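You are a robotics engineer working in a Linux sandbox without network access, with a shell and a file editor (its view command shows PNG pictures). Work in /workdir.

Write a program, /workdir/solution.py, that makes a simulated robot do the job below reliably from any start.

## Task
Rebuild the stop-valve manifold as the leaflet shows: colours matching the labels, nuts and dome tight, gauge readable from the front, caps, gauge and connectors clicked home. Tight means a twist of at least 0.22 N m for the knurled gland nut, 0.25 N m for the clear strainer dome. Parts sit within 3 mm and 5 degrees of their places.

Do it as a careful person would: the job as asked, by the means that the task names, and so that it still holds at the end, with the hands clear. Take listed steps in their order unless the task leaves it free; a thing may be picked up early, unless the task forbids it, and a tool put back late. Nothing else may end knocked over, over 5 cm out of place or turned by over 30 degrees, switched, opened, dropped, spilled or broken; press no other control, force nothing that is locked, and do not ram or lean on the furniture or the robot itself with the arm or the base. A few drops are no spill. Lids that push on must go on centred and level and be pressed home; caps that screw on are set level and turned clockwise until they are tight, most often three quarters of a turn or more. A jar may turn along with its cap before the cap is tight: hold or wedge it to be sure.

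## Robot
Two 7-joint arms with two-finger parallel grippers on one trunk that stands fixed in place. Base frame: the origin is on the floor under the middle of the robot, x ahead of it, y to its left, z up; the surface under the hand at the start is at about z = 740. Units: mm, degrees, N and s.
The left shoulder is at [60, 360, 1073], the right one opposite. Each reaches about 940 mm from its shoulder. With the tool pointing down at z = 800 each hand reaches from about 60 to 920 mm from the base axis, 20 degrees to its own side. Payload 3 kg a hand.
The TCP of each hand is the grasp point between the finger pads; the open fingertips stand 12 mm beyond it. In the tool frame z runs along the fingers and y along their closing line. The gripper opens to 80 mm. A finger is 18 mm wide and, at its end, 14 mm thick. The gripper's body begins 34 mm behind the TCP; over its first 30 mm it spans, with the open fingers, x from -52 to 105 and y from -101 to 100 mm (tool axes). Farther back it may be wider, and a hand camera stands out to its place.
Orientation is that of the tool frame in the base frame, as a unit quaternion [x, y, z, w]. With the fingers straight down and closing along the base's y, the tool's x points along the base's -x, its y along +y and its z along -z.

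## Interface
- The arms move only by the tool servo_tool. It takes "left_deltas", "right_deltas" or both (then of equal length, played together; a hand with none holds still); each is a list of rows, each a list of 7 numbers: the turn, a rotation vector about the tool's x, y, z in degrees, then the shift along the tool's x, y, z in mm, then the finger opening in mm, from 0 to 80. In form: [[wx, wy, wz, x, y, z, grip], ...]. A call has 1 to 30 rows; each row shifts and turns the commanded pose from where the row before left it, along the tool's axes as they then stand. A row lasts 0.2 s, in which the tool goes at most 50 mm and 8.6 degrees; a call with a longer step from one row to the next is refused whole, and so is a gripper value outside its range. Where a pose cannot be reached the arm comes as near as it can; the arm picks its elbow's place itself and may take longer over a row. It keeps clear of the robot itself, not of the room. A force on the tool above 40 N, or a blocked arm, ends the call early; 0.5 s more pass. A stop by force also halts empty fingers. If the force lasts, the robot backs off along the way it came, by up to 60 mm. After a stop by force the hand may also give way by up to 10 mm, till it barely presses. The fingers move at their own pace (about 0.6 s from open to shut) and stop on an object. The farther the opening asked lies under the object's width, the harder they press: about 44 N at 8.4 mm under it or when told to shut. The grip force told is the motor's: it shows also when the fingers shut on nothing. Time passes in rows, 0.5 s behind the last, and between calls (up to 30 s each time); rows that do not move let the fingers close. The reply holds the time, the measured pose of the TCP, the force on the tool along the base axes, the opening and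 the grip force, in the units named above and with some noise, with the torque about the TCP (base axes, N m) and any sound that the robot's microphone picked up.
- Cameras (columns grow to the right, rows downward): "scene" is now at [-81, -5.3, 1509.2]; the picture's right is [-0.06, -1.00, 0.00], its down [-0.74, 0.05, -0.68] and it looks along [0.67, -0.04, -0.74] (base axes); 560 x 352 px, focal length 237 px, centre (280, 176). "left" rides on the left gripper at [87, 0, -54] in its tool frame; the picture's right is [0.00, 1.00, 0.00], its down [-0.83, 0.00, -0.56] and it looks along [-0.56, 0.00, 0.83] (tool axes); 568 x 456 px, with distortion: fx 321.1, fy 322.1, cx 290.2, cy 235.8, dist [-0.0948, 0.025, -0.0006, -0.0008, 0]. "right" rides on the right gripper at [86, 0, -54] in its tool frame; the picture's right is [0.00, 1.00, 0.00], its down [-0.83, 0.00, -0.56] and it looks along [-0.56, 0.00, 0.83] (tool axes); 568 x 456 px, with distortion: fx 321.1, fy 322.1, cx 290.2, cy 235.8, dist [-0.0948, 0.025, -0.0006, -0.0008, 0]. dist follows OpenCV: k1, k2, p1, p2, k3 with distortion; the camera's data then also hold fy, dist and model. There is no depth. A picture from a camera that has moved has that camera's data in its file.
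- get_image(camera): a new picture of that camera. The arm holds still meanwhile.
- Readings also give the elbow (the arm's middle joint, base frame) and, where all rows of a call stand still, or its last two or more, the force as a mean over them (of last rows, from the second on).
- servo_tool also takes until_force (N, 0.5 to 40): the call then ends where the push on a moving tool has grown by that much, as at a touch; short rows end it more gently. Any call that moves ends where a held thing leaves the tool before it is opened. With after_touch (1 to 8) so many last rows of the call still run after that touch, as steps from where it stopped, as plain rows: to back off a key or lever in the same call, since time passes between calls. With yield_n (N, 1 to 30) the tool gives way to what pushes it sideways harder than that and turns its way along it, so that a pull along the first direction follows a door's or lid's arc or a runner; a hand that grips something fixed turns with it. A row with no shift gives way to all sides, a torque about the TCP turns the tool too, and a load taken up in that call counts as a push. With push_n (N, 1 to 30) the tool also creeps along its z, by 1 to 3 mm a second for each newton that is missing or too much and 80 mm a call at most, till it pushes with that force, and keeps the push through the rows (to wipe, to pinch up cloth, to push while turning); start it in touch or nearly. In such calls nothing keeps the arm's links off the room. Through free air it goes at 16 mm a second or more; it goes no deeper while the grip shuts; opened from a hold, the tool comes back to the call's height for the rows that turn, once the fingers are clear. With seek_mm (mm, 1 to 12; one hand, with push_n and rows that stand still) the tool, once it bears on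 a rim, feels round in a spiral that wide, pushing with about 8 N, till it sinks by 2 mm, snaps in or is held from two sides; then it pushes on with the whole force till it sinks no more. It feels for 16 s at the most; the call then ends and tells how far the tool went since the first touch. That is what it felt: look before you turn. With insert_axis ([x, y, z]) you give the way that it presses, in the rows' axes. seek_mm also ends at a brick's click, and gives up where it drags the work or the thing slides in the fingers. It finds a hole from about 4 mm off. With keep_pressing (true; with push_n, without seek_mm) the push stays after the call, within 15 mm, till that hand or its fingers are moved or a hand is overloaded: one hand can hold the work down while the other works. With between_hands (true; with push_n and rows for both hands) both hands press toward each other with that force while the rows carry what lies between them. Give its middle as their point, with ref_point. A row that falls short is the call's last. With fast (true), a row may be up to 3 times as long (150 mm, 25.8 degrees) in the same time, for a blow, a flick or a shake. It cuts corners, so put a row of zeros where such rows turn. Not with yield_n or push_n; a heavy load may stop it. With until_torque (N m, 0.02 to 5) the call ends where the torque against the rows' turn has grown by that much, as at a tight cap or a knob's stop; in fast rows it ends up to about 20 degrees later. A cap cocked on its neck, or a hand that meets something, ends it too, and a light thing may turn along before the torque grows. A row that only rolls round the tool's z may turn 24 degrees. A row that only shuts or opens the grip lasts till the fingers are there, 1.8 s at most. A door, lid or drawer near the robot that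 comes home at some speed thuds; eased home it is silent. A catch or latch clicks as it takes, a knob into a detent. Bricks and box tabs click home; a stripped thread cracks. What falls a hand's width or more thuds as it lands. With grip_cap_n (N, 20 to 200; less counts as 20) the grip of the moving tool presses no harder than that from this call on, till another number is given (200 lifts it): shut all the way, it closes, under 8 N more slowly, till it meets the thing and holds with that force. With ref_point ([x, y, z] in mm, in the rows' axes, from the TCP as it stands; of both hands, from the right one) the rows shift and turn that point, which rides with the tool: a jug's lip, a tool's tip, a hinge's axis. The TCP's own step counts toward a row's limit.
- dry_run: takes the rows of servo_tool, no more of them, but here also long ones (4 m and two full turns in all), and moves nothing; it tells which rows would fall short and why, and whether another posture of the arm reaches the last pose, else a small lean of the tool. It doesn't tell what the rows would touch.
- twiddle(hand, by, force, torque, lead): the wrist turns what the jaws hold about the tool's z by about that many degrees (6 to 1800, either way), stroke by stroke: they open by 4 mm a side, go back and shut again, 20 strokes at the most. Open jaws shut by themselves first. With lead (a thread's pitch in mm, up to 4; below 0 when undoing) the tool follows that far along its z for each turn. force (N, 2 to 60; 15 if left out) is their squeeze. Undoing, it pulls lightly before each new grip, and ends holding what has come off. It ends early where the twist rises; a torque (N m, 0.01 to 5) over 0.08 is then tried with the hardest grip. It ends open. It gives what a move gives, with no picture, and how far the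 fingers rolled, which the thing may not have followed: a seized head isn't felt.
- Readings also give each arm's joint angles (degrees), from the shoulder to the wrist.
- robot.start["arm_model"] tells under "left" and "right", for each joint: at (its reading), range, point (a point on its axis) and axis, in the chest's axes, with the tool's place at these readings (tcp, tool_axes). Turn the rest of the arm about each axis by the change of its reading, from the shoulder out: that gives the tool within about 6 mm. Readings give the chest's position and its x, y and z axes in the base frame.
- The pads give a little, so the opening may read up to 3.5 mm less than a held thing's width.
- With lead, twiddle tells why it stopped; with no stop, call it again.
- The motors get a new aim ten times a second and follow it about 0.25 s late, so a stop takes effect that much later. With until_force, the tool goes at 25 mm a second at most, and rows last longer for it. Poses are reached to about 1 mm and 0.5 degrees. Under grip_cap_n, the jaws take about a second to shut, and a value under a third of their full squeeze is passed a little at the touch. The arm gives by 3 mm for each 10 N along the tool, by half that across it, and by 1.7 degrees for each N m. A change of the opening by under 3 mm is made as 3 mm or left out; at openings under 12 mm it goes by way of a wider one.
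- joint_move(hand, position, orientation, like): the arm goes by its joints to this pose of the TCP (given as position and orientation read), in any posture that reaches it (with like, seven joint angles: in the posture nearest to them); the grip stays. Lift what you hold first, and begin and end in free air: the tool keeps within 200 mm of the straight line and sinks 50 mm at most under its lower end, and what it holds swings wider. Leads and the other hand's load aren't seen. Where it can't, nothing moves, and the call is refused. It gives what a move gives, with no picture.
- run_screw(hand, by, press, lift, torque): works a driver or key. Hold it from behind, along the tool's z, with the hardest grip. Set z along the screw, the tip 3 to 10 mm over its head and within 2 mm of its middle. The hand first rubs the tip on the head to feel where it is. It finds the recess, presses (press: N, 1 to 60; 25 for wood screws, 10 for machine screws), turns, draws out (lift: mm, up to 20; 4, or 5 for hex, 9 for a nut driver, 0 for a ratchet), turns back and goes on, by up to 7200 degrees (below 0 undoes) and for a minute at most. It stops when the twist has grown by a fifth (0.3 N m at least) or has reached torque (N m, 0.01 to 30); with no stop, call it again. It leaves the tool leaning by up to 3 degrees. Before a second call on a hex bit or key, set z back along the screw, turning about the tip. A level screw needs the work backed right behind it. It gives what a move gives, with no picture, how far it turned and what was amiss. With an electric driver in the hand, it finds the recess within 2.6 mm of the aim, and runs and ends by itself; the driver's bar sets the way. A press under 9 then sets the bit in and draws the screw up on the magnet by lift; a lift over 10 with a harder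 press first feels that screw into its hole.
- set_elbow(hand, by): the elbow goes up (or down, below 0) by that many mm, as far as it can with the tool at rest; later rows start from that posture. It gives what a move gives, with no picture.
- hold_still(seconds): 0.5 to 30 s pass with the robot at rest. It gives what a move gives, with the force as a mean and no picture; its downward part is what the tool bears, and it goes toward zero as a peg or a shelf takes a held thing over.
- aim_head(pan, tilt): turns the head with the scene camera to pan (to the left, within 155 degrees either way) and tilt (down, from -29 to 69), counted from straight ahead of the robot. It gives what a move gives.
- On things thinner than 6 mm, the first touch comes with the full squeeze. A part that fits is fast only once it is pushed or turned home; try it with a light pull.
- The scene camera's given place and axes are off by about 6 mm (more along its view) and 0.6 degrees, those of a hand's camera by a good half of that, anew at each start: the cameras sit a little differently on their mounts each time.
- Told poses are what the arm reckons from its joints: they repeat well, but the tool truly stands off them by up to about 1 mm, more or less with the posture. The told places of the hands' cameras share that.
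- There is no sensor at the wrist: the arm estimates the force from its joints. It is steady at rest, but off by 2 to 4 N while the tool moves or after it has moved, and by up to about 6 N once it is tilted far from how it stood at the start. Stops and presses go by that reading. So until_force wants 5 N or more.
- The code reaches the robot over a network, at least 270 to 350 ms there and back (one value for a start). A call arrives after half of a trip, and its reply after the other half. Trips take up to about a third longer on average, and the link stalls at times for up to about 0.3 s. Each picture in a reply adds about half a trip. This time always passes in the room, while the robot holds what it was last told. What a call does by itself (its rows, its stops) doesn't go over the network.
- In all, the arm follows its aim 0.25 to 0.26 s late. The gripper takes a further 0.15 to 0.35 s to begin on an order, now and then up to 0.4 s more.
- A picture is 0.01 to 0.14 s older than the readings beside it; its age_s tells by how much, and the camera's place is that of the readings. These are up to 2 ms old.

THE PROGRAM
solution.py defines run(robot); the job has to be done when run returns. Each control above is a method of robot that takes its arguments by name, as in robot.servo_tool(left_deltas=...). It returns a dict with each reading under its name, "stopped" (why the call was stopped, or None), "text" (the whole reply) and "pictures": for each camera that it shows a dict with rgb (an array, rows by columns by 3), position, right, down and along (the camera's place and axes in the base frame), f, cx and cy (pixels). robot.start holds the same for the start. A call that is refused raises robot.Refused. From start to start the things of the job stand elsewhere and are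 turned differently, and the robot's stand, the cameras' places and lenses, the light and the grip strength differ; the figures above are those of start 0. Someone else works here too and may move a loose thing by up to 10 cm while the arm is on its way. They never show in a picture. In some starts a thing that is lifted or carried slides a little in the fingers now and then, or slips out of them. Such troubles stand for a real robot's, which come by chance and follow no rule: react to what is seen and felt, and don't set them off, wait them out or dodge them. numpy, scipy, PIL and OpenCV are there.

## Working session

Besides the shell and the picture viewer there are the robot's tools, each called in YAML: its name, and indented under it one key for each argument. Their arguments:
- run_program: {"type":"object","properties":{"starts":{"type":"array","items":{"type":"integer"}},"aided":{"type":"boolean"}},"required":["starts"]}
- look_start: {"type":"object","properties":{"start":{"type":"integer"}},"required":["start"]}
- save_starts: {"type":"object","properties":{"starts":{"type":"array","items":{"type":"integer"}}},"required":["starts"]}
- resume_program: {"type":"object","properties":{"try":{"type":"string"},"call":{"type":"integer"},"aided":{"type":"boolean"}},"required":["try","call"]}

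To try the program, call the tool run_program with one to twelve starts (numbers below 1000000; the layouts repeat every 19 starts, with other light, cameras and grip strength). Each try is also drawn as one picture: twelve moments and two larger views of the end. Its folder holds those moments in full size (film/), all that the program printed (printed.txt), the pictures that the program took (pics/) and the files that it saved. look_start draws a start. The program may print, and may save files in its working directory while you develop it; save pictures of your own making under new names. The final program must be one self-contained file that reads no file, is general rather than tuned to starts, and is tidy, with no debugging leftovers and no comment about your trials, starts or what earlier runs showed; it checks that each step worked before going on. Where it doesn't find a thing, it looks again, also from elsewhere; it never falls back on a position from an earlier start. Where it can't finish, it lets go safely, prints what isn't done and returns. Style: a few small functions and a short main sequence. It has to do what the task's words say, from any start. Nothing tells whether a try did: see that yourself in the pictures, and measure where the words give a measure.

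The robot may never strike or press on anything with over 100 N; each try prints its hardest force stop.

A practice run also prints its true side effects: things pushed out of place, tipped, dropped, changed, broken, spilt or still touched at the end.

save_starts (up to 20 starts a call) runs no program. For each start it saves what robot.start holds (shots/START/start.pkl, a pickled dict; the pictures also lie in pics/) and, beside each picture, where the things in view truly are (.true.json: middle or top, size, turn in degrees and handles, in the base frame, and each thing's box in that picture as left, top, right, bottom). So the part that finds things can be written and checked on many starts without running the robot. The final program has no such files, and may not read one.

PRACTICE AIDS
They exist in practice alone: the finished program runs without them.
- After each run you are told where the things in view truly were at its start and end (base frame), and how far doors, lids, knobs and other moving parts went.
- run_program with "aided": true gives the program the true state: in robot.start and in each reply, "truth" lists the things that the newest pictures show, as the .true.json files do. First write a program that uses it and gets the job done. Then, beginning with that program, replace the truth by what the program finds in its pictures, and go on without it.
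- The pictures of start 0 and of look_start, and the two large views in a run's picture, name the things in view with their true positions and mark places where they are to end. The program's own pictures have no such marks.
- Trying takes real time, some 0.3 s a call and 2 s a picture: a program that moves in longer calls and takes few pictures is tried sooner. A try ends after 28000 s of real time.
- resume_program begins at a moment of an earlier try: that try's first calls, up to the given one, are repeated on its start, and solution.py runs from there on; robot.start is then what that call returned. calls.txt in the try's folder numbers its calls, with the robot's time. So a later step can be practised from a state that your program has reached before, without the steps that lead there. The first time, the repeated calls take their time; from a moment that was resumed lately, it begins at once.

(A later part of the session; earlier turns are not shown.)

```bash
cd /workdir && ls && wc -l src/*.py && cat src/a_head.py src/b_view.py
```

```text
__pycache__
a.txt
b.txt
ba.py
benches
build.py
c1.py
c2.py
c3.py
c4.py
c5.py
cols.pkl
crop.py
data.py
deta.pkl
detb.pkl
dev.py
dev.sh
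fitdims.py
gal.py
h1.py
harness.py
hooks.py
k1.py
k10.py
k11.py
k2.py
k3.py
k4.py
k5.py
k6.py
k7.py
k8.py
k9.py
lib.py
means.pkl
mont.py
mounts.pkl
mounts2.pkl
pics
runs
shots
sol.py
solution.py
src
start0
t1.py
t2.py
t3.py
t4.py
t5.py
t6.py
tab.py
truths.pkl
   96 src/a_head.py
  164 src/b_view.py
  170 src/c_shapes.py
  101 src/d_match.py
   48 src/d_search.py
   82 src/e_room.py
  158 src/f_arm.py
   96 src/g_plan.py
  129 src/h_bench.py
  164 src/i_job.py
 1208 total
"""Rebuilds the stop-valve manifold: finds the parts with the hand cameras and fits them in the leaflet's order."""
import itertools
from copy import copy
from dataclasses import dataclass, field, replace
from functools import cache, cached_property

import cv2
import numpy as np
from numpy.linalg import norm
from scipy import ndimage
from scipy.optimize import least_squares
from scipy.spatial.transform import Rotation

TABLE = 740.0
UP = np.array([0.0, 0.0, 1.0])
MOUNT_PLACE = np.array([86.8, 0.0, -53.6])
MOUNT_TURN = Rotation.from_euler("xyz", [-34.27, 0, 90], degrees=True).as_matrix()
AREA = (260, 1100, -600, 600)
CELL = 2.0


def unit(v):
    return v / (norm(v, axis=-1, keepdims=True) + 1e-12)


def turn(vector):
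    """The matrix of a rotation vector in degrees."""
    return Rotation.from_rotvec(vector, degrees=True).as_matrix()


def heading(vector):
    return np.degrees(np.arctan2(vector[1], vector[0]))


def wrap(angle, period=360):
    return (angle + period / 2) % period - period / 2


def attitude(yaw, tilt):
    """The tool pointing down, tilted so that its camera sinks, then turned about the vertical."""
    (cy, ct), (sy, st) = np.cos(np.radians([yaw, tilt])), np.sin(np.radians([yaw, tilt]))
    return np.array([[-cy * ct, -sy, cy * st], [-sy * ct, cy, sy * st], [-st, 0, -ct]])


def sample(image, pixels):
    """Bilinear samples of an image at an array of pixel positions."""
    flat = pixels.reshape(-1, 2).astype(np.float32)
    flat = np.resize(flat, (-(-len(flat) // 512), 512, 2))
    values = cv2.remap(image, flat, None, cv2.INTER_LINEAR, borderMode=cv2.BORDER_REPLICATE)
    return values.reshape(-1, *image.shape[2:])[:pixels.size // 2].reshape(pixels.shape[:-1] + image.shape[2:])



def ground(area, cell, height):
    """The middles of a level grid's cells; rows run along x."""
    x, y = (np.arange(low + cell / 2, high, cell) for low, high in (area[:2], area[2:]))
    return np.stack(np.broadcast_arrays(x[:, None], y, height), -1)


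def box(low, high, spacing):
    """Points on the faces of a box."""
    axes = [np.linspace(a, b, int(np.ceil(abs(b - a) / spacing)) + 1) for a, b in zip(low, high)]
    points = np.stack(np.meshgrid(*axes), -1).reshape(-1, 3)
    return points[np.any((points == low) | (points == high), 1)]


@dataclass
class Pose:
    pos: np.ndarray
    rot: np.ndarray = field(default_factory=lambda: np.eye(3))

    @property
    def lean(self):
        return np.degrees(np.arccos(np.clip(self.rot[2, 2], -1, 1)))

    def apply(self, points):
        return self.pos + np.asarray(points, float) @ self.rot.T

    def local(self, points):
        return (points - self.pos) @ self.rot

    def outer(self, pose):
        """A pose given in this one's axes, in the base frame."""
        return Pose(self.apply(pose.pos), self.rot @ pose.rot)

    def inner(self, pose):
        """A pose given in the base frame, in this one's axes."""
        return Pose(self.local(pose.pos), self.rot.T @ pose.rot)

    def shifted(self, shift):
        return Pose(self.pos + shift, self.rot)

    def moved(self, step, pivot):
        """Turned by the rotation vector step[3:] about one of its own points, and shifted by step[:3]."""
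        rot = turn(step[3:]) @ self.rot
        return Pose(self.apply(pivot) + step[:3] - rot @ pivot, rot)

# ---------------------------------------------------------------- cameras

class Picture:
    """Edges and colours of a picture that is balanced against white paper and valid within a mask."""

    def __init__(self, balanced, mask):
        self.balanced, self.mask, self.likenesses = balanced, mask, {}

    @cached_property
    def tones(self):
        """Brightness and two colour differences."""
        mix = np.float32([[0.25, 0.3, 0.15], [1, -1, 0], [0.4, 0.5, -0.9]])
        return cv2.GaussianBlur(cv2.transform(self.balanced, mix), (0, 0), 0.8)

    @cached_property
    def edge_field(self):
        """Edge strength, up to 1, along the doubled angle of its normal; the mask is the third channel."""
        across, down = (cv2.Sobel(self.tones, -1, *order, scale=1 / 8) for order in ((1, 0), (0, 1)))
        xx, yy, xy = (np.einsum("ijk,ijk->ij", a, b) for a, b in ((across, across), (down, down), (across, down)))
        gain = self.mask / (xx + yy + (0.004 + 0.025 * self.tones[..., 0]) ** 2)
        return cv2.merge([(xx - yy) * gain, 2 * xy * gain, self.mask])

    @cached_property
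    def shades(self):
        red, green, blue = cv2.split(cv2.GaussianBlur(self.balanced, (0, 0), 1.0) + 0.04)
        return np.log([red / green, blue / green, (red + green + blue) / 3])

    def likeness(self, colour):
        """How much each pixel looks like a colour, from 0 to 1."""
        if colour not in self.likenesses:
            means, spreads = np.float32(COLOURS[colour]).reshape(2, 3, 1, 1)
            self.likenesses[colour] = np.exp(-0.5 * np.sum(((self.shades - means) / spreads) ** 2, 0)) * self.mask
        return self.likenesses[colour]


class View(Picture):
    """A hand camera's picture with the tool's pose; the mount (shift, turn) corrects the camera's seat."""

    def __init__(self, picture, tool, gap, mount, white):
        self.picture, self.rgb, self.tool, self.gap = picture, picture["rgb"], tool, gap
        self.white, self.likenesses, self.hidden = white, {}, []
        self.focal = np.array([picture["f"], picture["fy"]])
        self.centre = np.array([picture["cx"], picture["cy"]])
        self.dist = np.asarray(picture["dist"], float)
        self.seat(mount)

    def seat(self, mount):
        self.mount = mount
        self.pos = self.tool.apply(MOUNT_PLACE + mount[:3])
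        self.rot = self.tool.rot @ MOUNT_TURN @ turn(mount[3:])

    def without(self, points):
        """The same view with what the points enclose masked out."""
        view = View(self.picture, self.tool, self.gap, self.mount, self.white)
        view.hidden = [points]
        return view

    def project(self, points):
        local = (points - self.pos) @ self.rot
        flat = np.clip(local[..., :2] / np.maximum(local[..., 2:], 1.0), -3, 3)
        square = np.sum(flat * flat, -1, keepdims=True)
        k1, k2, p1, p2, _ = self.dist
        gain = 1 + k1 * square + k2 * square ** 2 + 2 * (flat @ [p2, p1])[..., None]
        return (flat * gain + square * [p2, p1]) * self.focal + self.centre

    def faces(self, points):
        return unit(points - self.pos) @ self.rot[:, 2] > 0.6

    def bearings(self, pixels):
        """Unit rays through pixels, in the camera's axes."""
        flat = cv2.undistortPoints(((pixels - self.centre) / self.focal)[:, None], np.eye(3), self.dist)[:, 0]
        return unit(np.c_[flat, np.ones(len(flat))])

    @cached_property
    def balanced(self):
        return (self.rgb / self.white).astype(np.float32)

    @cached_property
    def masked(self):
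        return np.dstack([self.balanced * self.mask[..., None], self.mask])

    @cached_property
    def mask(self):
        """Where the picture shows the room and not the fingers."""
        mask = np.zeros(self.rgb.shape[:2], np.float32)
        mask[3:-3, 3:-3] = 1
        sections = [(11, 0, 14), (-6, 0, 15), (-6, 8, 15), (-23, 15, 27), (-24, 13, 28), (-36, 13, 28)]
        fingers = [self.tool.apply([(x, side * (self.gap / 2 + y), z) for z, *span in pair for y in span for x in (-10, 10)])
                   for side in (1, -1) for pair in zip(sections, sections[1:])]
        for points in fingers + self.hidden:
            cv2.fillConvexPoly(mask, cv2.convexHull(self.project(points).astype(np.int32)), 0)
        return cv2.erode(mask, np.ones((5, 5)))


def match_views(views):
    """Feature matches between all pairs of views, as (view indices, view indices, rays, rays)."""
    sift = cv2.SIFT_create(1200, contrastThreshold=0.015, enable_precise_upscale=True)
    found = [sift.detectAndCompute(cv2.cvtColor(v.rgb, cv2.COLOR_RGB2GRAY), v.mask.astype(np.uint8))
             for v in views]
    rays = [v.bearings(np.array([p.pt for p in points])) for v, (points, _) in zip(views, found)]
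    matches = []
    for i, j in itertools.combinations(range(len(views)), 2):
        good = [a for a, b in cv2.BFMatcher().knnMatch(found[i][1], found[j][1], k=2) if a.distance < 0.7 * b.distance]
        matches += [(i, j, rays[i][m.queryIdx], rays[j][m.trainIdx]) for m in good[:80] if len(good) > 12]
    return [np.array(column) for column in zip(*matches)]


def pad_shift(views, mount):
    """The camera's shift on its mount, from the edges of the open finger pads in the mean picture."""
    view = views[0]
    grey = cv2.GaussianBlur(np.sqrt(np.mean([v.rgb for v in views], (0, 3)), dtype=np.float32), (0, 0), 0.7)
    lines = [((9, 49.3, -3.5), (9, 49.3, 8), (0, 1, 0)), ((6, 48.55, -5.5), (-7, 48.55, -5.5), (0, 1, 0)),
             ((-9, 48, -5.44), (-9, 43, -5.44), (0, 0, -1)), ((9, 43, 9.27), (9, 48, 9.27), (0, 0, 1))]
    lines = np.concatenate([lines, np.multiply(lines, [1, -1, 1])]) @ view.tool.rot.T
    ends = view.tool.pos + lines[:, :2]

    def pixels(shift):
        view.seat(np.r_[shift, mount[3:]])
        return view.project(np.linspace(ends[:, 0], ends[:, 1], 8))

    shift = np.zeros(3)
    for reach in (32, 14, 6, 3):
        spots = pixels(shift)
        normal = unit(spots[-1] - spots[0])[:, ::-1] * [1, -1]
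        normal *= np.sign(np.sum(normal * (view.project(ends[:, 0] + lines[:, 2]) - spots[0]), 1, keepdims=True))
        steps = np.arange(-reach, reach + 0.1, 0.25)
        profile = sample(grey, spots[:, :, None] + normal[:, None] * steps[:, None]).mean(0)
        rise = np.gradient(profile, axis=1)
        weight = np.maximum(rise - 0.6 * rise.max(1, keepdims=True), 1e-9)
        goal = spots + normal * (weight @ steps / weight.sum(1))[:, None]
        shift = least_squares(lambda s: np.sum((pixels(s) - goal) * normal, -1).ravel(), shift, loss="soft_l1").x
    return shift


def calibrate(views):
    """The mount of the camera that took the views: its turn from their parallax, its shift from the fingers."""
    first, second, rays, other_rays = match_views(views)

    def misses(mount):
        for view in views:
            view.seat(mount)
        pos, rot = np.array([v.pos for v in views]), np.array([v.rot for v in views])
        a, b = np.einsum("nij,nj->ni", rot[first], rays), np.einsum("nij,nj->ni", rot[second], other_rays)
        base = unit(pos[second] - pos[first])
        spread = np.hypot(norm(np.cross(base, a), axis=1), norm(np.cross(base, b), axis=1))
        return views[0].focal[0] * np.sum(np.cross(a, b) * base, 1) / spread

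    mount = np.zeros(6)
    for scale in (2.0, 0.3):
        mount[:3] = pad_shift(views, mount)
        mount[3:] = least_squares(lambda t: misses(np.r_[mount[:3], t]), mount[3:], loss="cauchy", f_scale=scale).x
    mount[:3] = pad_shift(views, mount)
    for view in views:
        view.seat(mount)
    return mount


def paper_white(views):
    """The colour of the bright, plain things in the views."""
    pixels = np.concatenate([view.rgb[::4, ::4][view.mask[::4, ::4] > 0] for view in views])
    low, high = np.percentile(pixels.min(1), [90, 98])
    return pixels[(pixels.min(1) >= low) & (pixels.min(1) <= high)].mean(0)
```

```bash
cd /workdir && cat src/c_shapes.py src/d_match.py
```

```text
# ---------------------------------------------------------------- shapes

# colour: log(red/green), log(blue/green), log brightness against white paper; then their spreads
COLOURS = {
    "red": (1.11, -0.12, -1.0, 0.28, 0.14, 0.6), "blue": (-0.42, 0.62, -0.93, 0.16, 0.14, 0.6),
    "green": (-0.67, -0.55, -1.1, 0.2, 0.14, 0.6), "orange": (0.71, -0.66, -0.9, 0.1, 0.14, 0.5),
    "brass": (0.25, -0.86, -0.8, 0.1, 0.2, 0.6), "black": (0.05, 0.0, -1.45, 0.08, 0.08, 0.3),
    "steel": (0.02, 0.02, -0.8, 0.09, 0.1, 0.5), "white": (0.0, 0.0, -0.1, 0.06, 0.06, 0.35),
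    "clear": (-0.25, 0.2, -0.7, 0.12, 0.09, 0.5), "dark": (0.1, -0.1, -2.2, 0.4, 0.4, 0.5),
}


@dataclass(frozen=True)
class Ring:
    """A tube about an upright axis through (x, y). A body is a tuple of them; those not drawn only hide others."""
    bottom: float
    top: float
    outer: float
    inner: float
    colour: str
    x: float = 0.0
    y: float = 0.0
    lobes: float = 0.0
    drawn: bool = True

    def at(self, angles, radius, z):
        if radius == self.outer:
            radius = radius - self.lobes * np.cos(8 * angles)
        return np.stack(np.broadcast_arrays(self.x + radius * np.cos(angles), self.y + radius * np.sin(angles), z), -1)

    def holds(self, points):
        x, y = points[..., 0] - self.x, points[..., 1] - self.y
        radius = np.hypot(x, y)
        outer = self.outer - self.lobes * np.cos(8 * np.arctan2(y, x)) if self.lobes else self.outer
        return ((radius < outer - 0.1) & (radius >= self.inner * 1.01)
                & (points[..., 2] > self.bottom + 0.05) & (points[..., 2] < self.top - 0.05))


def in_sight(body, points, eye):
    """Which points of a body the eye sees past the body itself."""
    path = points[:, None] + unit(eye - points)[:, None] * np.geomspace(0.8, 90, 30)[:, None]
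    return ~np.any([ring.holds(path).any(1) for ring in body], 0)


def outline(body, eye):
    """Points and directions of the edges at which the eye sees past a body's rings, in the body's axes."""
    points, tangents = [], []
    for ring in (ring for ring in body if ring.drawn):
        spots, ways = [], []
        for radius, z in itertools.product({ring.outer, ring.inner} - {0}, (ring.bottom, ring.top)):
            angles = np.linspace(0, 2 * np.pi, 8 * int(2 + radius / 4), endpoint=False)
            spots.append(ring.at(angles, radius, z))
            ways.append(ring.at(angles + 0.02, radius, z) - ring.at(angles - 0.02, radius, z))
        towards = eye[:2] - (ring.x, ring.y)
        if norm(towards) > 2 * ring.outer:
            for side in (1, -1):
                angle = np.arctan2(towards[1], towards[0]) + side * np.arccos(ring.outer / norm(towards))
                spots.append(ring.at(angle, ring.outer, np.arange(ring.bottom + 1.5, ring.top - 1, 2.5)))
                ways.append(np.tile(UP, (len(spots[-1]), 1)))
        spots, ways = np.concatenate(spots), np.concatenate(ways)
        beyond = spots + 1.2 * unit(spots - eye)
        crease = np.any([other.holds(beyond) for other in body if other.colour == ring.colour], 0)
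        points.append(spots[~crease])
        tangents.append(ways[~crease])
    points, tangents = np.concatenate(points), unit(np.concatenate(tangents))
    seen = in_sight(body, points, eye)
    return points[seen], tangents[seen]


def skin(body, eye):
    """For each colour of a body, points well within the faces that the eye sees."""
    patches = {}
    angles = np.arange(12) * np.pi / 6
    for ring in (ring for ring in body if ring.drawn):
        radii = (ring.outer + ring.inner) / 2, max(ring.outer - 2, (ring.outer + ring.inner) / 2)
        points = [ring.at(angles, radius - 0.01, z) for radius in radii for z in (ring.bottom, ring.top)]
        facing = [np.full(12, abs(unit(eye)[2]) > 0.3)] * 4
        for z in np.arange(ring.bottom + 4, ring.top - 2, 6):
            points.append(ring.at(angles, ring.outer, z))
            facing.append(np.c_[np.cos(angles), np.sin(angles)] @ unit(eye)[:2] > 0.35)
        points = np.concatenate(points)[np.concatenate(facing)]
        patches.setdefault(ring.colour, []).append(points[in_sight(body, points, eye)])
    return {colour: np.concatenate(points) for colour, points in patches.items() if sum(map(len, points))}


@cache
def shell(body, spacing):
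    """Points all over the outside of a body."""
    points = []
    for ring in body:
        angles = np.linspace(0, 2 * np.pi, int(7 * ring.outer / spacing) + 4)
        points += [ring.at(angles, ring.outer, z) for z in np.arange(ring.bottom, ring.top, spacing)]
        points += [ring.at(angles, radius, z) for radius in np.arange(ring.outer, ring.inner, -spacing)
                   for z in (ring.bottom, ring.top)]
    return np.concatenate(points)


# ---------------------------------------------------------------- the parts and the manifold

@dataclass(frozen=True)
class Kind:
    """A kind of part. Heights count from its foot, those of the foot from the table."""
    name: str
    body: tuple
    grips: tuple            # height of the pads' middle, and the part's width there
    seat: float             # where its foot ends up
    travel: float = 0.0     # how much of the way it is screwed or pressed
    torque: float = 0.0
    push: float = 0.0
    period: float = 0.0     # the turn after which it looks the same, if it is not round
    wall: float = 0.0       # the radius at which it is taken, if by its wall
    reversible: bool = False

    @property
    def height(self):
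        return self.body[-1].top

    @property
    def middle(self):
        return np.array([0, 0, self.height / 2])


def cartridge(colour):
    body = (Ring(0.8, 20.3, 9.8, 0, colour), Ring(20.3, 35, 6.8, 0, colour), Ring(35, 45.6, 4.9, 0, "brass"),
            Ring(45.6, 53.6, 3.4, 0, "brass"))
    return Kind(f"{colour} cartridge", body, ((33, 14), (48, 10)), 46)


def cap(colour):
    body = Ring(0.6, 9, 9.3, 3.8, colour), Ring(9, 12.9, 9.3, 0, colour)
    return Kind(f"{colour} cap", body, ((11, 19),), 94, travel=5, push=16)


NUT = Kind("gland nut", (Ring(0.8, 12, 18.5, 14.5, "brass"), Ring(12, 14.8, 18.5, 7.3, "brass")),
           ((16, 38),), 55, travel=5, torque=0.35)
WHEEL = Kind("handwheel", (Ring(1.5, 10.7, 21, 4.9, "black", lobes=0.7),), ((11, 44),), 80, period=45, reversible=True)
SEAL = Kind("sealing ring", (Ring(0.1, 7.9, 25.9, 19.7, "orange"),), ((11, 7),), 46, wall=22.8, reversible=True)
STRAINER = Kind("strainer", (Ring(1, 54.8, 12.9, 9.6, "steel"),), ((45, 26),), 46, reversible=True)
DOME = Kind("dome", (Ring(0, 14, 25.7, 19.5, "clear"), Ring(14, 52, 23.7, 19.5, "clear"), Ring(52, 54.5, 23.5, 0, "clear")),
            ((40, 47.5),), 54, travel=6, torque=0.4)
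GAUGE = Kind("gauge", (Ring(0.5, 14, 6, 0, "brass"), Ring(14, 23, 8.5, 0, "brass"), Ring(23, 41.6, 19.7, 0, "steel"),
                       Ring(41.6, 42.4, 18.1, 0, "white")), ((36, 40), (42, 40)), 33, travel=10, push=28, period=360)
CONNECTOR = Kind("connector", (Ring(0.5, 15.4, 7.4, 2.7, "white"), Ring(15.4, 27.5, 11.3, 2.7, "white"),
                               Ring(27.5, 49.2, 5.4, 2.7, "white")), ((41, 12),), 24, travel=11, push=28)

# The manifold's axes start on the table under its first valve: x away from the labels, y toward the strainer.
VALVES = [(0, y) for y in (0, -66, -132)]
OUTLETS = [(-58, y) for _, y in VALVES]
BOWL, SOCKET = (0, 130), (0, 63)
PORTS = (*(Ring(46, 65, 14.2, 10.4, "brass", *port) for port in VALVES),
         *(Ring(14, 37, 12.5, 8, "brass", *port) for port in OUTLETS),
         Ring(46, 65, 19.2, 13.7, "brass", *BOWL), Ring(34, 45.5, 14, 6.5, "brass", *SOCKET))
PLATE = (-97, -175, 0), (38, 175, 8)
CASTING = np.concatenate([box(*PLATE, 1.4), box((-18, -154, 8), (18, 160, 46), 1.4), box((-11, 160, 8), (11, 178, 40), 1.4),
                          *(box((x, y - 9, 8), (0, y + 9, 30), 1.4) for x, y in OUTLETS),
                          shell((Ring(8, 46, 28, 0, "brass", *BOWL),), 1.4)])


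def leaflet(colours):
    """The parts and their ports in the leaflet's order, given the colours of the three labels."""
    return [*zip(map(cartridge, colours), VALVES), *((NUT, port) for port in VALVES),
            *((WHEEL, port) for port in VALVES), *zip(map(cap, colours), VALVES),
            (SEAL, BOWL), (STRAINER, BOWL), (DOME, BOWL), (GAUGE, SOCKET), *((CONNECTOR, port) for port in OUTLETS)]


def seated(kind, port):
    """A part's body on its seat, in the manifold's axes."""
    return tuple(replace(ring, bottom=ring.bottom + kind.seat, top=ring.top + kind.seat, x=port[0], y=port[1])
                 for ring in kind.body)

# ---------------------------------------------------------------- finding things in pictures

def edge_pixels(view, body, pose):
    """The body's outline in a view: its points in the body's axes, their pixels and their normals there."""
    points, tangents = outline(body, pose.local(view.pos))
    pixels = view.project(pose.apply(points))
    return points, pixels, unit(view.project(pose.apply(points + 0.1 * tangents)) - pixels)[:, ::-1] * [1, -1]


def rate(views, body, pose, shifts=np.zeros((1, 3))):
    """How well, up to 1, the views' edges and colours agree with the body at each shift of its pose."""
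    edges, colours = [], {}
    for view in views:
        points, pixels, normals = edge_pixels(view, body, pose)
        middle = pose.apply(points.mean(0))
        slides = (view.project(middle + shifts) - view.project(middle))[:, None]
        doubled = np.c_[normals[:, 0] ** 2 - normals[:, 1] ** 2, 2 * normals.prod(1)]
        seen = sample(view.edge_field, pixels + slides)
        edges.append([np.sum(seen[..., :2] * doubled, -1), seen[..., 2]])
        for colour, spots in skin(body, pose.local(view.pos)).items():
            spots = view.project(pose.apply(spots)) + slides
            colours.setdefault(colour, []).append([sample(view.likeness(colour), spots), sample(view.mask, spots)])

    def mean(samples, prior):
        values, weights = np.concatenate(samples, -1).sum(-1)
        return np.maximum(values + prior, 0) / (weights + 10)

    return mean(edges, 0) * np.prod([mean(samples, 3) for samples in colours.values()], 0) ** (0.5 / len(colours))


def edge_offsets(view, pixels, normals, reach):
    """How far along each normal the nearest strong edge lies, and how much that is worth."""
    steps = np.arange(-reach - 1, reach + 1.01, 0.25)
    profile = sample(view.tones, pixels[:, None] + normals[:, None] * steps[:, None])
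    rise = norm(profile[:, 4:] - profile[:, :-4], axis=-1)
    peak = np.argmax(rise * np.exp(-0.5 * (steps[2:-2] / reach) ** 2), 1)
    rise = rise * (np.abs(np.arange(rise.shape[1]) - peak[:, None]) <= 5)
    strength = rise.max(1)
    mass = np.maximum(rise - 0.7 * strength[:, None], 1e-9)
    worth = strength ** 2 / (strength ** 2 + 0.03 ** 2) * (sample(view.mask, pixels) > 0.99)
    return mass @ steps[2:-2] / mass.sum(1), worth


def refine(views, body, pose, freedoms, reaches=(3, 2, 1.5)):
    """Lays the body's outline on the views' edges. Freedoms are rows of shift and turn, as large as is likely."""
    pivot, spent = shell(body, 6).mean(0), np.zeros(len(freedoms))
    for reach in reaches:
        slopes, measures = [], []
        for view in views:
            points, pixels, normals = edge_pixels(view, body, pose)
            measures.append(edge_offsets(view, pixels, normals, reach))
            slopes.append([np.sum((view.project(pose.moved(0.01 * way, pivot).apply(points)) - pixels) * normals, 1)
                           for way in freedoms])
        slopes, (offsets, worth) = 100 * np.hstack(slopes), np.hstack(measures)
        step = np.zeros(len(freedoms))
        for scale in np.geomspace(reach, 0.6, 5):
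            weighted = slopes * worth / (1 + ((offsets - step @ slopes) / scale) ** 2)
            step = np.linalg.solve(weighted @ slopes.T + 2 * np.eye(len(step)), weighted @ offsets - 2 * spent)
        pose, spent = pose.moved(step @ freedoms, pivot), spent + step
    return pose


def freedoms(shifts, turns=(0, 0, 0)):
    ways = np.diag([*shifts, *turns]).astype(float)
    return ways[ways.any(1)]


def settle(views, body, pose, ways, span=4.5):
    """The best pose of the body within a span of the given one, and its rating."""
    shifts = ground((-span, span, -span, span), 1.0, 0).reshape(-1, 3)
    pose = refine(views, body, pose.shifted(shifts[rate(views, body, pose, shifts).argmax()]), ways)
    return pose, rate(views, body, pose)[0]


def best_views(views, point, count=6):
    around = point + ground((-30, 30, -30, 30), 20, 0)
    return sorted(views, key=lambda view: -sample(view.mask, view.project(around)).mean() ** 3
                  * view.faces(point) / norm(view.pos - point))[:count]


def read_dial(views, pose):
    """The gauge's pose, turned about its axis so that its x points to the top of the dial."""
    angles = np.radians(np.arange(360))
    spots = pose.apply([GAUGE.body[-1].at(angles, radius, GAUGE.height) for radius in np.arange(3, 14.1, 0.5)])
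    darkness = 0
    for view in views:
        pixels = view.project(spots)
        grey = sample(view.tones[..., 0], pixels)
        dark = np.clip(1 - grey / ndimage.maximum_filter1d(grey, 41, mode="wrap"), 0, 0.3) * sample(view.mask, pixels)
        darkness = darkness + np.sqrt(dark).mean(0)
    needle = np.argmax(ndimage.gaussian_filter1d(darkness, 2, mode="wrap"))
    return Pose(pose.pos, pose.rot @ turn([0, 0, needle - 135]))


def read_labels(views, manifold):
    """The colours of the three labels, from the first valve on."""
    def match(colour, valve):
        spots = manifold.apply(ground((-90, -78, valve[1] - 20, valve[1] + 20), 2, 8))
        return sum(sample(view.likeness(colour), view.project(spots)).mean() for view in best_views(views, spots[0, 0]))
    return max(itertools.permutations(("red", "blue", "green")), key=lambda colours: sum(map(match, colours, VALVES)))
```

```bash
cd /workdir && cat src/d_search.py src/e_room.py
```

```text
class Focus:
    """Many views laid over each other on level planes: each plane shows sharply what lies at its height."""
    LAYER = 4.0

    def __init__(self, views, area=AREA):
        self.views, self.area, self.planes = views, area, {}

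    def plane(self, height):
        layer = round((height - TABLE) / self.LAYER)
        if layer not in self.planes:
            coarse = ground(self.area, 5 * CELL, TABLE + layer * self.LAYER)
            total = 1e-6
            for view in self.views:
                weight = np.clip(unit(view.pos - coarse)[..., 2:], 0, 1) ** 6 * view.faces(coarse)[..., None]
                fine = cv2.resize(np.float32(np.dstack([view.project(coarse), weight])), None, fx=5, fy=5)
                seen = cv2.remap(view.masked, fine[..., :2].copy(), None, cv2.INTER_LINEAR)
                total = total + seen * fine[..., 2:]
            self.planes[layer] = Picture(total[..., :3] / total[..., 3:], np.float32(total[..., 3] > 0.01))
        return self.planes[layer]

    def gather(self, points, layers):
        """The mean, for each cell as the origin, of what layers(plane, index) holds at the points."""
        total = 0
        for index, (x, y, z) in enumerate(points):
            total = total + np.roll(layers(self.plane(z), index), (-round(x / CELL), -round(y / CELL)), (0, 1))
        return total / len(points)

    def scores(self, body, pose):
        """How well the body, seen from above, fits when its pose is shifted to each cell."""
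        eye = pose.local(pose.pos + 1e4 * UP)
        points, tangents = outline(body, eye)
        angles = 2 * np.arctan2(*(tangents @ pose.rot.T)[:, 1::-1].T)
        edges = self.gather(pose.apply(points), lambda plane, i: plane.edge_field[..., 0] * np.cos(angles[i]).item()
                            - plane.edge_field[..., 1] * np.sin(angles[i]).item())
        colours = [self.gather(pose.apply(spots), lambda plane, _: plane.likeness(colour))
                   for colour, spots in skin(body, eye).items()]
        return np.maximum(edges, 0) * np.prod(colours, 0) ** (0.5 / len(colours))

    def proposals(self, body, poses, count):
        """The likeliest places of a body, each in the best of the poses (which stand over the origin)."""
        scores = np.array([self.scores(body, pose) for pose in poses])
        best = scores.max(0)
        peaks = np.argwhere(best == cv2.dilate(best, np.ones((11, 11))))
        peaks = peaks[np.argsort(-best[tuple(peaks.T)])[:count]]
        cells = ground(self.area, CELL, 0)
        return [poses[scores[:, i, j].argmax()].shifted(cells[i, j]) for i, j in peaks]


# ---------------------------------------------------------------- room to move

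def cells_of(points, cell=CELL):
    """The indices of the points in a map of the area."""
    counts = np.subtract(AREA[1::2], AREA[::2]) // cell
    return tuple(np.clip((points[..., :2] - AREA[::2]) // cell, 0, counts - 1).astype(int).T)


def disc(radius):
    return cv2.getStructuringElement(cv2.MORPH_ELLIPSE, (2 * int(np.ceil(radius / CELL)) + 1,) * 2)


def stereo_points(first, second):
    """What two views taken side by side both see, matched in their pictures of the table's plane."""
    a, b = sorted((first, second), key=lambda view: view.pos[1])
    step = 1.5
    grid = ground((a.pos[0] - 10, a.pos[0] + 900, a.pos[1] - 700, a.pos[1] + 520), step, TABLE)
    pixels = a.project(grid), b.project(grid)
    matcher = cv2.StereoSGBM_create(-8, 112, 5, P1=600, P2=3600, disp12MaxDiff=1, uniquenessRatio=8,
                                    speckleWindowSize=80, speckleRange=1, mode=cv2.STEREO_SGBM_MODE_SGBM_3WAY)
    shift = matcher.compute(sample(a.rgb, pixels[0]), sample(b.rgb, pixels[1])) / 16
    columns = np.clip(np.arange(shift.shape[1]) - np.round(shift).astype(int), 0, shift.shape[1] - 1)
    good = (shift > -8) & (sample(a.mask, pixels[0]) * np.take_along_axis(sample(b.mask, pixels[1]), columns, 1) > 0.99)
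    share = shift[good] * step / (shift[good] * step + b.pos[1] - a.pos[1])
    return grid[good] + share[:, None] * (a.pos - grid[good])


def relief(views):
    """The height of everything in the area; zero where it was not seen."""
    maps = []
    for first, second in zip(views, views[1:]):
        if abs(first.pos[0] - second.pos[0]) < 10 and 40 < abs(first.pos[1] - second.pos[1]) < 100:
            points = stereo_points(first, second)
            maps.append(np.zeros(ground(AREA, 2 * CELL, 0).shape[:2], np.float32))
            np.maximum.at(maps[-1], cells_of(points, 2 * CELL), points[:, 2])
    maps = np.sort(maps, 0)[::-1]
    heights = np.take_along_axis(maps, np.maximum(1, ((maps > 0).sum(0) - 1) // 2)[None], 0)[0]
    return cv2.resize(cv2.medianBlur(heights, 3), None, fx=2, fy=2, interpolation=cv2.INTER_NEAREST)


def painted(clouds):
    """The height map of clouds of points."""
    heights = np.zeros(ground(AREA, CELL, 0).shape[:2], np.float32)
    for points in clouds:
        np.maximum.at(heights, cells_of(points), points[:, 2])
    return heights


@cache
def hand_points(opening):
    """Points on the gripper and its camera, in the tool's axes."""
    finger = np.concatenate([box((-9, 0, -5.5), (9, 14, 11.5), 4), box((-9, 8, -14), (9, 20, -7), 4),
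                             box((-9, 14, -34), (9, 26, -17), 4)]) + (0, opening / 2, 0)
    return np.concatenate([finger, finger * (1, -1, 1), box((-21, -102, -115), (21, 102, -34), 7),
                           box((-52, -14, -82), (-27, 14, -45), 7), box((74, -14, -83), (110, 14, -50), 7),
                           box((21, -14, -115), (95, 14, -70), 9)])


class Space:
    """Tells how near points come to the measured things and to the scenery, whose heights tend to read high."""
    COSTS = {14: 0, 8: 0.5, 4: 1.5, 2: 4}

    def __init__(self, things, scenery):
        self.heights, self.things = np.maximum(things, scenery), cv2.dilate(things, disc(2)) + 2
        self.maps = {margin: cv2.dilate(self.heights, disc(margin)) + margin for margin in self.COSTS}

    def crowding(self, points):
        """Zero with room to spare, more with less, infinite in touch."""
        cells, heights = cells_of(points), points[:, 2]
        if np.any(heights < np.maximum(self.things[cells], TABLE + 1.5)):
            return np.inf
        for margin, cost in self.COSTS.items():
            depth = np.max(self.maps[margin][cells] - heights)
            if depth < 0:
                return cost
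        return 8 + depth if depth < 20 else np.inf

    def shortfall(self, points):
        """How far the points have to rise to have room to spare."""
        return np.max(np.maximum(self.maps[14][cells_of(points)], TABLE + 14) - points[:, 2])
```

```bash
cd /workdir && cat src/f_arm.py src/g_plan.py
```

```text
# ---------------------------------------------------------------- arms
# A station is a pose of the tool: x, y, z, yaw and tilt. Its yaw is not wrapped, so the wrist stays in its range.

class Trouble(Exception):
    """A step did not work."""


def tool_at(station):
    return Pose(station[:3], attitude(*station[3:]))


def raised(station, rise):
    return station + (0, 0, rise, 0, 0)


def between(start, goal, stride):
    count = int(max(norm((goal - start)[:3]) / stride, norm((goal - start)[3:]) / 7.5)) + 1
    return np.linspace(start, goal, count + 1)[1:]


class Arm:
    STILL = [0] * 6
    BALL = np.array([(0, 0, -1), *(attitude(yaw, tilt)[:, 2] for tilt in (40, 75) for yaw in range(0, 360, 40))])

    def __init__(self, robot, hand):
        self.robot, self.hand, self.side = robot, hand, 1 if hand == "left" else -1
        self.shoulder = np.array([60, 360 * self.side, 1073])
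        self.rest = np.array([380, 540 * self.side, 1060, 0, 0])
        self.opening, self.mount, self.white, self.clicked = 80.0, np.zeros(6), None, False
        self.load = self.held = None
        self.read(robot.start)

    def read(self, reply):
        self.tool = Pose(np.array(reply[f"{self.hand}_position"], float),
                         Rotation.from_quat(reply[f"{self.hand}_orientation"]).as_matrix())
        self.gap = reply[f"{self.hand}_finger_gap"]
        middle = heading(self.tool.pos - self.shoulder) - 55 * self.side
        self.station = np.r_[self.tool.pos, middle + wrap(heading(self.tool.rot[:, 1]) - 90 - middle),
                             heading(-self.tool.rot[2, ::-2])]
        self.clicked |= "snap" in reply.get("text", "") or "click" in reply.get("text", "")
        stopped = reply.get("stopped")
        if self.load:
            self.load.pose = self.tool.outer(self.held)
            if "left the tool" in (stopped or "") or self.gap < 2:
                self.load = None
                raise Trouble("it slipped out of the fingers")
        return stopped

    def call(self, control, **options):
        return self.read(getattr(self.robot, control)(**options))

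    def servo(self, rows, **options):
        rows = [[*map(float, row), self.opening] for row in rows]
        return self.call("servo_tool", **{f"{self.hand}_deltas": rows}, **options)

    def rows_along(self, stations):
        tools = [self.tool, *map(tool_at, stations)]
        steps = [before.inner(after) for before, after in zip(tools, tools[1:])]
        return [[*Rotation.from_matrix(step.rot).as_rotvec(degrees=True), *step.pos] for step in steps]

    def go(self, goal, stride=45.0, **options):
        """Goes straight to a station; returns why it stopped short, if it did."""
        for _ in range(3 + len(between(self.station, goal, stride)) // 28):
            stations = between(self.station, goal, stride)
            stopped = self.servo(self.rows_along(stations[:28]) + [self.STILL] * (len(stations) <= 28), **options)
            if stopped or (norm((self.station - goal)[:3]) < 2 and norm((self.station - goal)[3:]) < 1):
                return stopped
        return "out of reach"

    def move(self, goal, stride=45.0, **options):
        stopped = self.go(goal, stride, **options)
        if stopped:
            raise Trouble(f"the {self.hand} arm stopped: {stopped}")

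    def grip(self, opening):
        if opening != self.opening:
            self.opening, self.load = float(opening), None
            self.servo([self.STILL])

    def look(self):
        picture = self.robot.get_image(camera=self.hand)["pictures"][self.hand]
        return View(picture, self.tool, self.gap, self.mount, self.white)

    def yaws(self, point, first=0.0, period=15):
        """The yaws, a period apart, that the wrist can take at a point."""
        middle = heading(point[:3] - self.shoulder) - 55 * self.side
        yaws = middle + wrap(np.arange(first, first + 359, period) - middle)
        return yaws[np.abs(yaws - middle) < 148]

    def wrist(self, tool):
        """Where the last joint and the one before it stand when the arm reaches out."""
        along = tool.rot[:, 2]
        last = tool.pos - 207 * along
        return last, last - 88 * unit(np.cross(along, np.cross(last - self.shoulder, along)))

    def slack(self, station):
        """How much farther the arm could reach."""
        span = norm(self.wrist(tool_at(station))[1] - self.shoulder)
        return min(719 - span, span - 230, 280 + self.side * station[1])

    def links(self, station):
        """Points on the underside of the wrist and the forearm."""
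        tool = tool_at(station)
        last, wrist = self.wrist(tool)
        span, back = norm(self.shoulder - wrist), unit(self.shoulder - wrist)
        across = unit(np.cross(back, UP))
        bend = np.arccos(min(1, (392 ** 2 + span ** 2 - 326 ** 2) / (2 * 392 * span)))
        forearm = np.cos(bend) * back + np.sin(bend) * np.cross(across, back)
        balls = [(tool.apply((0, 0, -z)), 46) for z in (130, 160, 185)] + [((last + wrist) / 2, 54), (last, 54)]
        balls += [(wrist + side * across + far * forearm, 54) for side in (-50, 0, 50) for far in (0, 50, 100, 150)]
        return np.concatenate([centre + radius * self.BALL for centre, radius in balls])

    def points(self, station, opening):
        return np.concatenate([tool_at(station).apply(hand_points(opening)), self.links(station)])

    def strain(self, station, opening, space):
        """What a station costs: little when it is upright, well within reach and clear of things."""
        slack = min(self.slack(station), self.slack(raised(station, 60)))
        if slack < 1:
            return np.inf
        twist = wrap(station[3] - heading(station[:3] - self.shoulder))
        return space.crowding(self.points(station, opening)) + abs(station[4]) / 12 + 12 / (slack + 2) + abs(twist) / 150

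    def route(self, goal):
        """Stations that lead to the goal; a stretched arm draws in before it turns the hand."""
        if min(map(self.slack, between(self.station, goal, 30))) > min(20, self.slack(self.station), self.slack(goal)) - 1:
            return [self.station, goal]
        drawn = [end.copy() for end in (self.station, goal)]
        for end in drawn:
            reach = (end[:3] - self.shoulder)[:2]
            end[:2] = self.shoulder[:2] + unit(reach) * min(norm(reach), 590)
        return [self.station, *drawn, goal]

    def travel(self, goal, space):
        """Rises, crosses clear of everything, and comes down on the goal."""
        route = np.array(self.route(goal))
        load = self.held.apply(shell(self.load.kind.body, 6)) if self.load else np.zeros((0, 3))
        stations = [route[0], *np.concatenate([between(a, b, 12) for a, b in zip(route, route[1:])])]
        route[:, 2] = np.maximum(route[:, 2], max(
            station[2] + space.shortfall(np.concatenate([self.points(station, round(self.gap)), tool_at(station).apply(load)]))
            for station in stations))
        for station in (*route, goal):
            if norm(station - self.station) > 3:
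                self.move(station, 25 if self.load else 45)

    def viewpoints(self, point, space):
        """Stations, spread round a point, from which the camera looks down on it."""
        stations = []
        for yaw in self.yaws(point, heading(point - self.shoulder) - 195 * self.side, 70):
            for slope in (15, 28, 42):
                rot = attitude(yaw, slope - 34)
                station = np.r_[point - rot @ (MOUNT_PLACE + 250 * MOUNT_TURN[:, 2]), yaw, slope - 34]
                if self.slack(station) > 5 and space.crowding(self.points(station, 80)) == 0:
                    stations.append(station)
                    break
        return sorted(stations, key=lambda station: station[3] * np.sign(np.mean(stations, 0)[3] - self.station[3]))


# ---------------------------------------------------------------- choosing how to take and set down a part

@dataclass(eq=False)
class Part:
    kind: Kind
    pose: Pose

    def points(self, spacing=1.4):
        return self.pose.apply(shell(self.kind.body, spacing))

    @property
    def middle(self):
        return self.pose.apply(self.kind.middle)

    @property
    def level(self):
        """Whether it stands on its foot or on its head."""
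        return abs(self.pose.lean - 90) > 84

    @property
    def visible(self):
        """Its body, without the foot that a rack's hole hides."""
        if self.level and 3 < self.pose.pos[2] - TABLE < 10 and self.kind.height > 40:
            return *self.kind.body, Ring(-1, 14, 40, 0, "brass", drawn=False)
        return self.kind.body

    @property
    def ways(self):
        """How far its pose may be off."""
        if not self.level:
            return freedoms((8, 8, 3), (8, 8, 8))
        return freedoms((8, 8, 3), (0, 0, 10 if self.kind == WHEEL else 0))


@dataclass
class Grasp:
    arm: Arm
    yaw: float
    tilt: float
    height: float
    width: float
    wall: float
    short: float

    @property
    def opening(self):
        return self.width + 11

    def station(self, part):
        """Where the tool takes the part; the fingertips keep off what it lies on."""
        yaw = self.yaw if part.level else self.yaw + wrap(heading(part.pose.rot[:, 2]) - self.yaw, 180)
        rot = attitude(yaw, self.tilt)
        pads = part.pose.apply((0, 0, self.height)) + self.wall * rot[:, 1] - self.short * unit(rot[:, 2] * (1, 1, 0))
        floor = max(TABLE, part.points(6)[:, 2].min() - 1)
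        pads[2] = max(pads[2], floor + 2.5 + np.abs(rot[2]) @ (9, 0, 8.5))
        return np.r_[pads - 3 * rot[:, 2], yaw, self.tilt]


def holding(held, foot, yaw, lean=0.0):
    """The station that brings the foot of a part, held in this pose to the tool, to a point with a lean."""
    tilt = wrap(heading(-held.rot[::-2, 2]) + lean)
    return np.r_[foot - attitude(yaw, tilt) @ held.pos, yaw, tilt]


def grasps(arm, part, space):
    """The ways in which an arm can take a part, each with its cost, the cheapest first."""
    kind, found = part.kind, []
    yaws = arm.yaws(part.pose.pos) if part.level else arm.yaws(part.pose.pos, heading(part.pose.rot[:, 2]), 180)
    walls = (kind.wall, -kind.wall) if kind.wall else (0,)
    for yaw, tilt, grip, wall in itertools.product(yaws, range(-60, 41, 5), kind.grips, walls):
        for short in (0, 6) if abs(tilt) > 25 and part.level else (0,):
            grasp = Grasp(arm, yaw, tilt, *grip, wall, short)
            found.append((arm.strain(grasp.station(part), grasp.opening, space) + short / 3 + kind.grips.index(grip), grasp))
    return sorted((pair for pair in found if pair[0] < np.inf), key=lambda pair: pair[0])


def setting(arm, kind, held, opening, target, space, tilts):
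    """The cheapest yaw at which to bring a held part upright into the target pose, with its cost."""
    if not tilts[0] <= holding(held, target.pos, 0)[4] <= tilts[1]:
        return np.inf, 0
    spin = heading(tool_at(holding(held, target.pos, 0)).outer(held).rot[:, 0])
    yaws = arm.yaws(target.pos, heading(target.rot[:, 0]) - spin, kind.period) if kind.period else arm.yaws(target.pos)
    return min(((arm.strain(holding(held, target.pos, yaw), opening, space), yaw) for yaw in yaws), default=(np.inf, 0))


def cheapest(part, picks, target, space, tilts):
    """Of the ways to take a part, the one that is cheapest together with setting it into the target pose."""
    best = np.inf, None
    for cost, grasp in picks:
        if cost < best[0]:
            held = tool_at(grasp.station(part)).inner(part.pose)
            cost += setting(grasp.arm, part.kind, held, grasp.opening, target, space, tilts)[0]
            best = min(best, (cost, grasp), key=lambda pair: pair[0])
    return best
```

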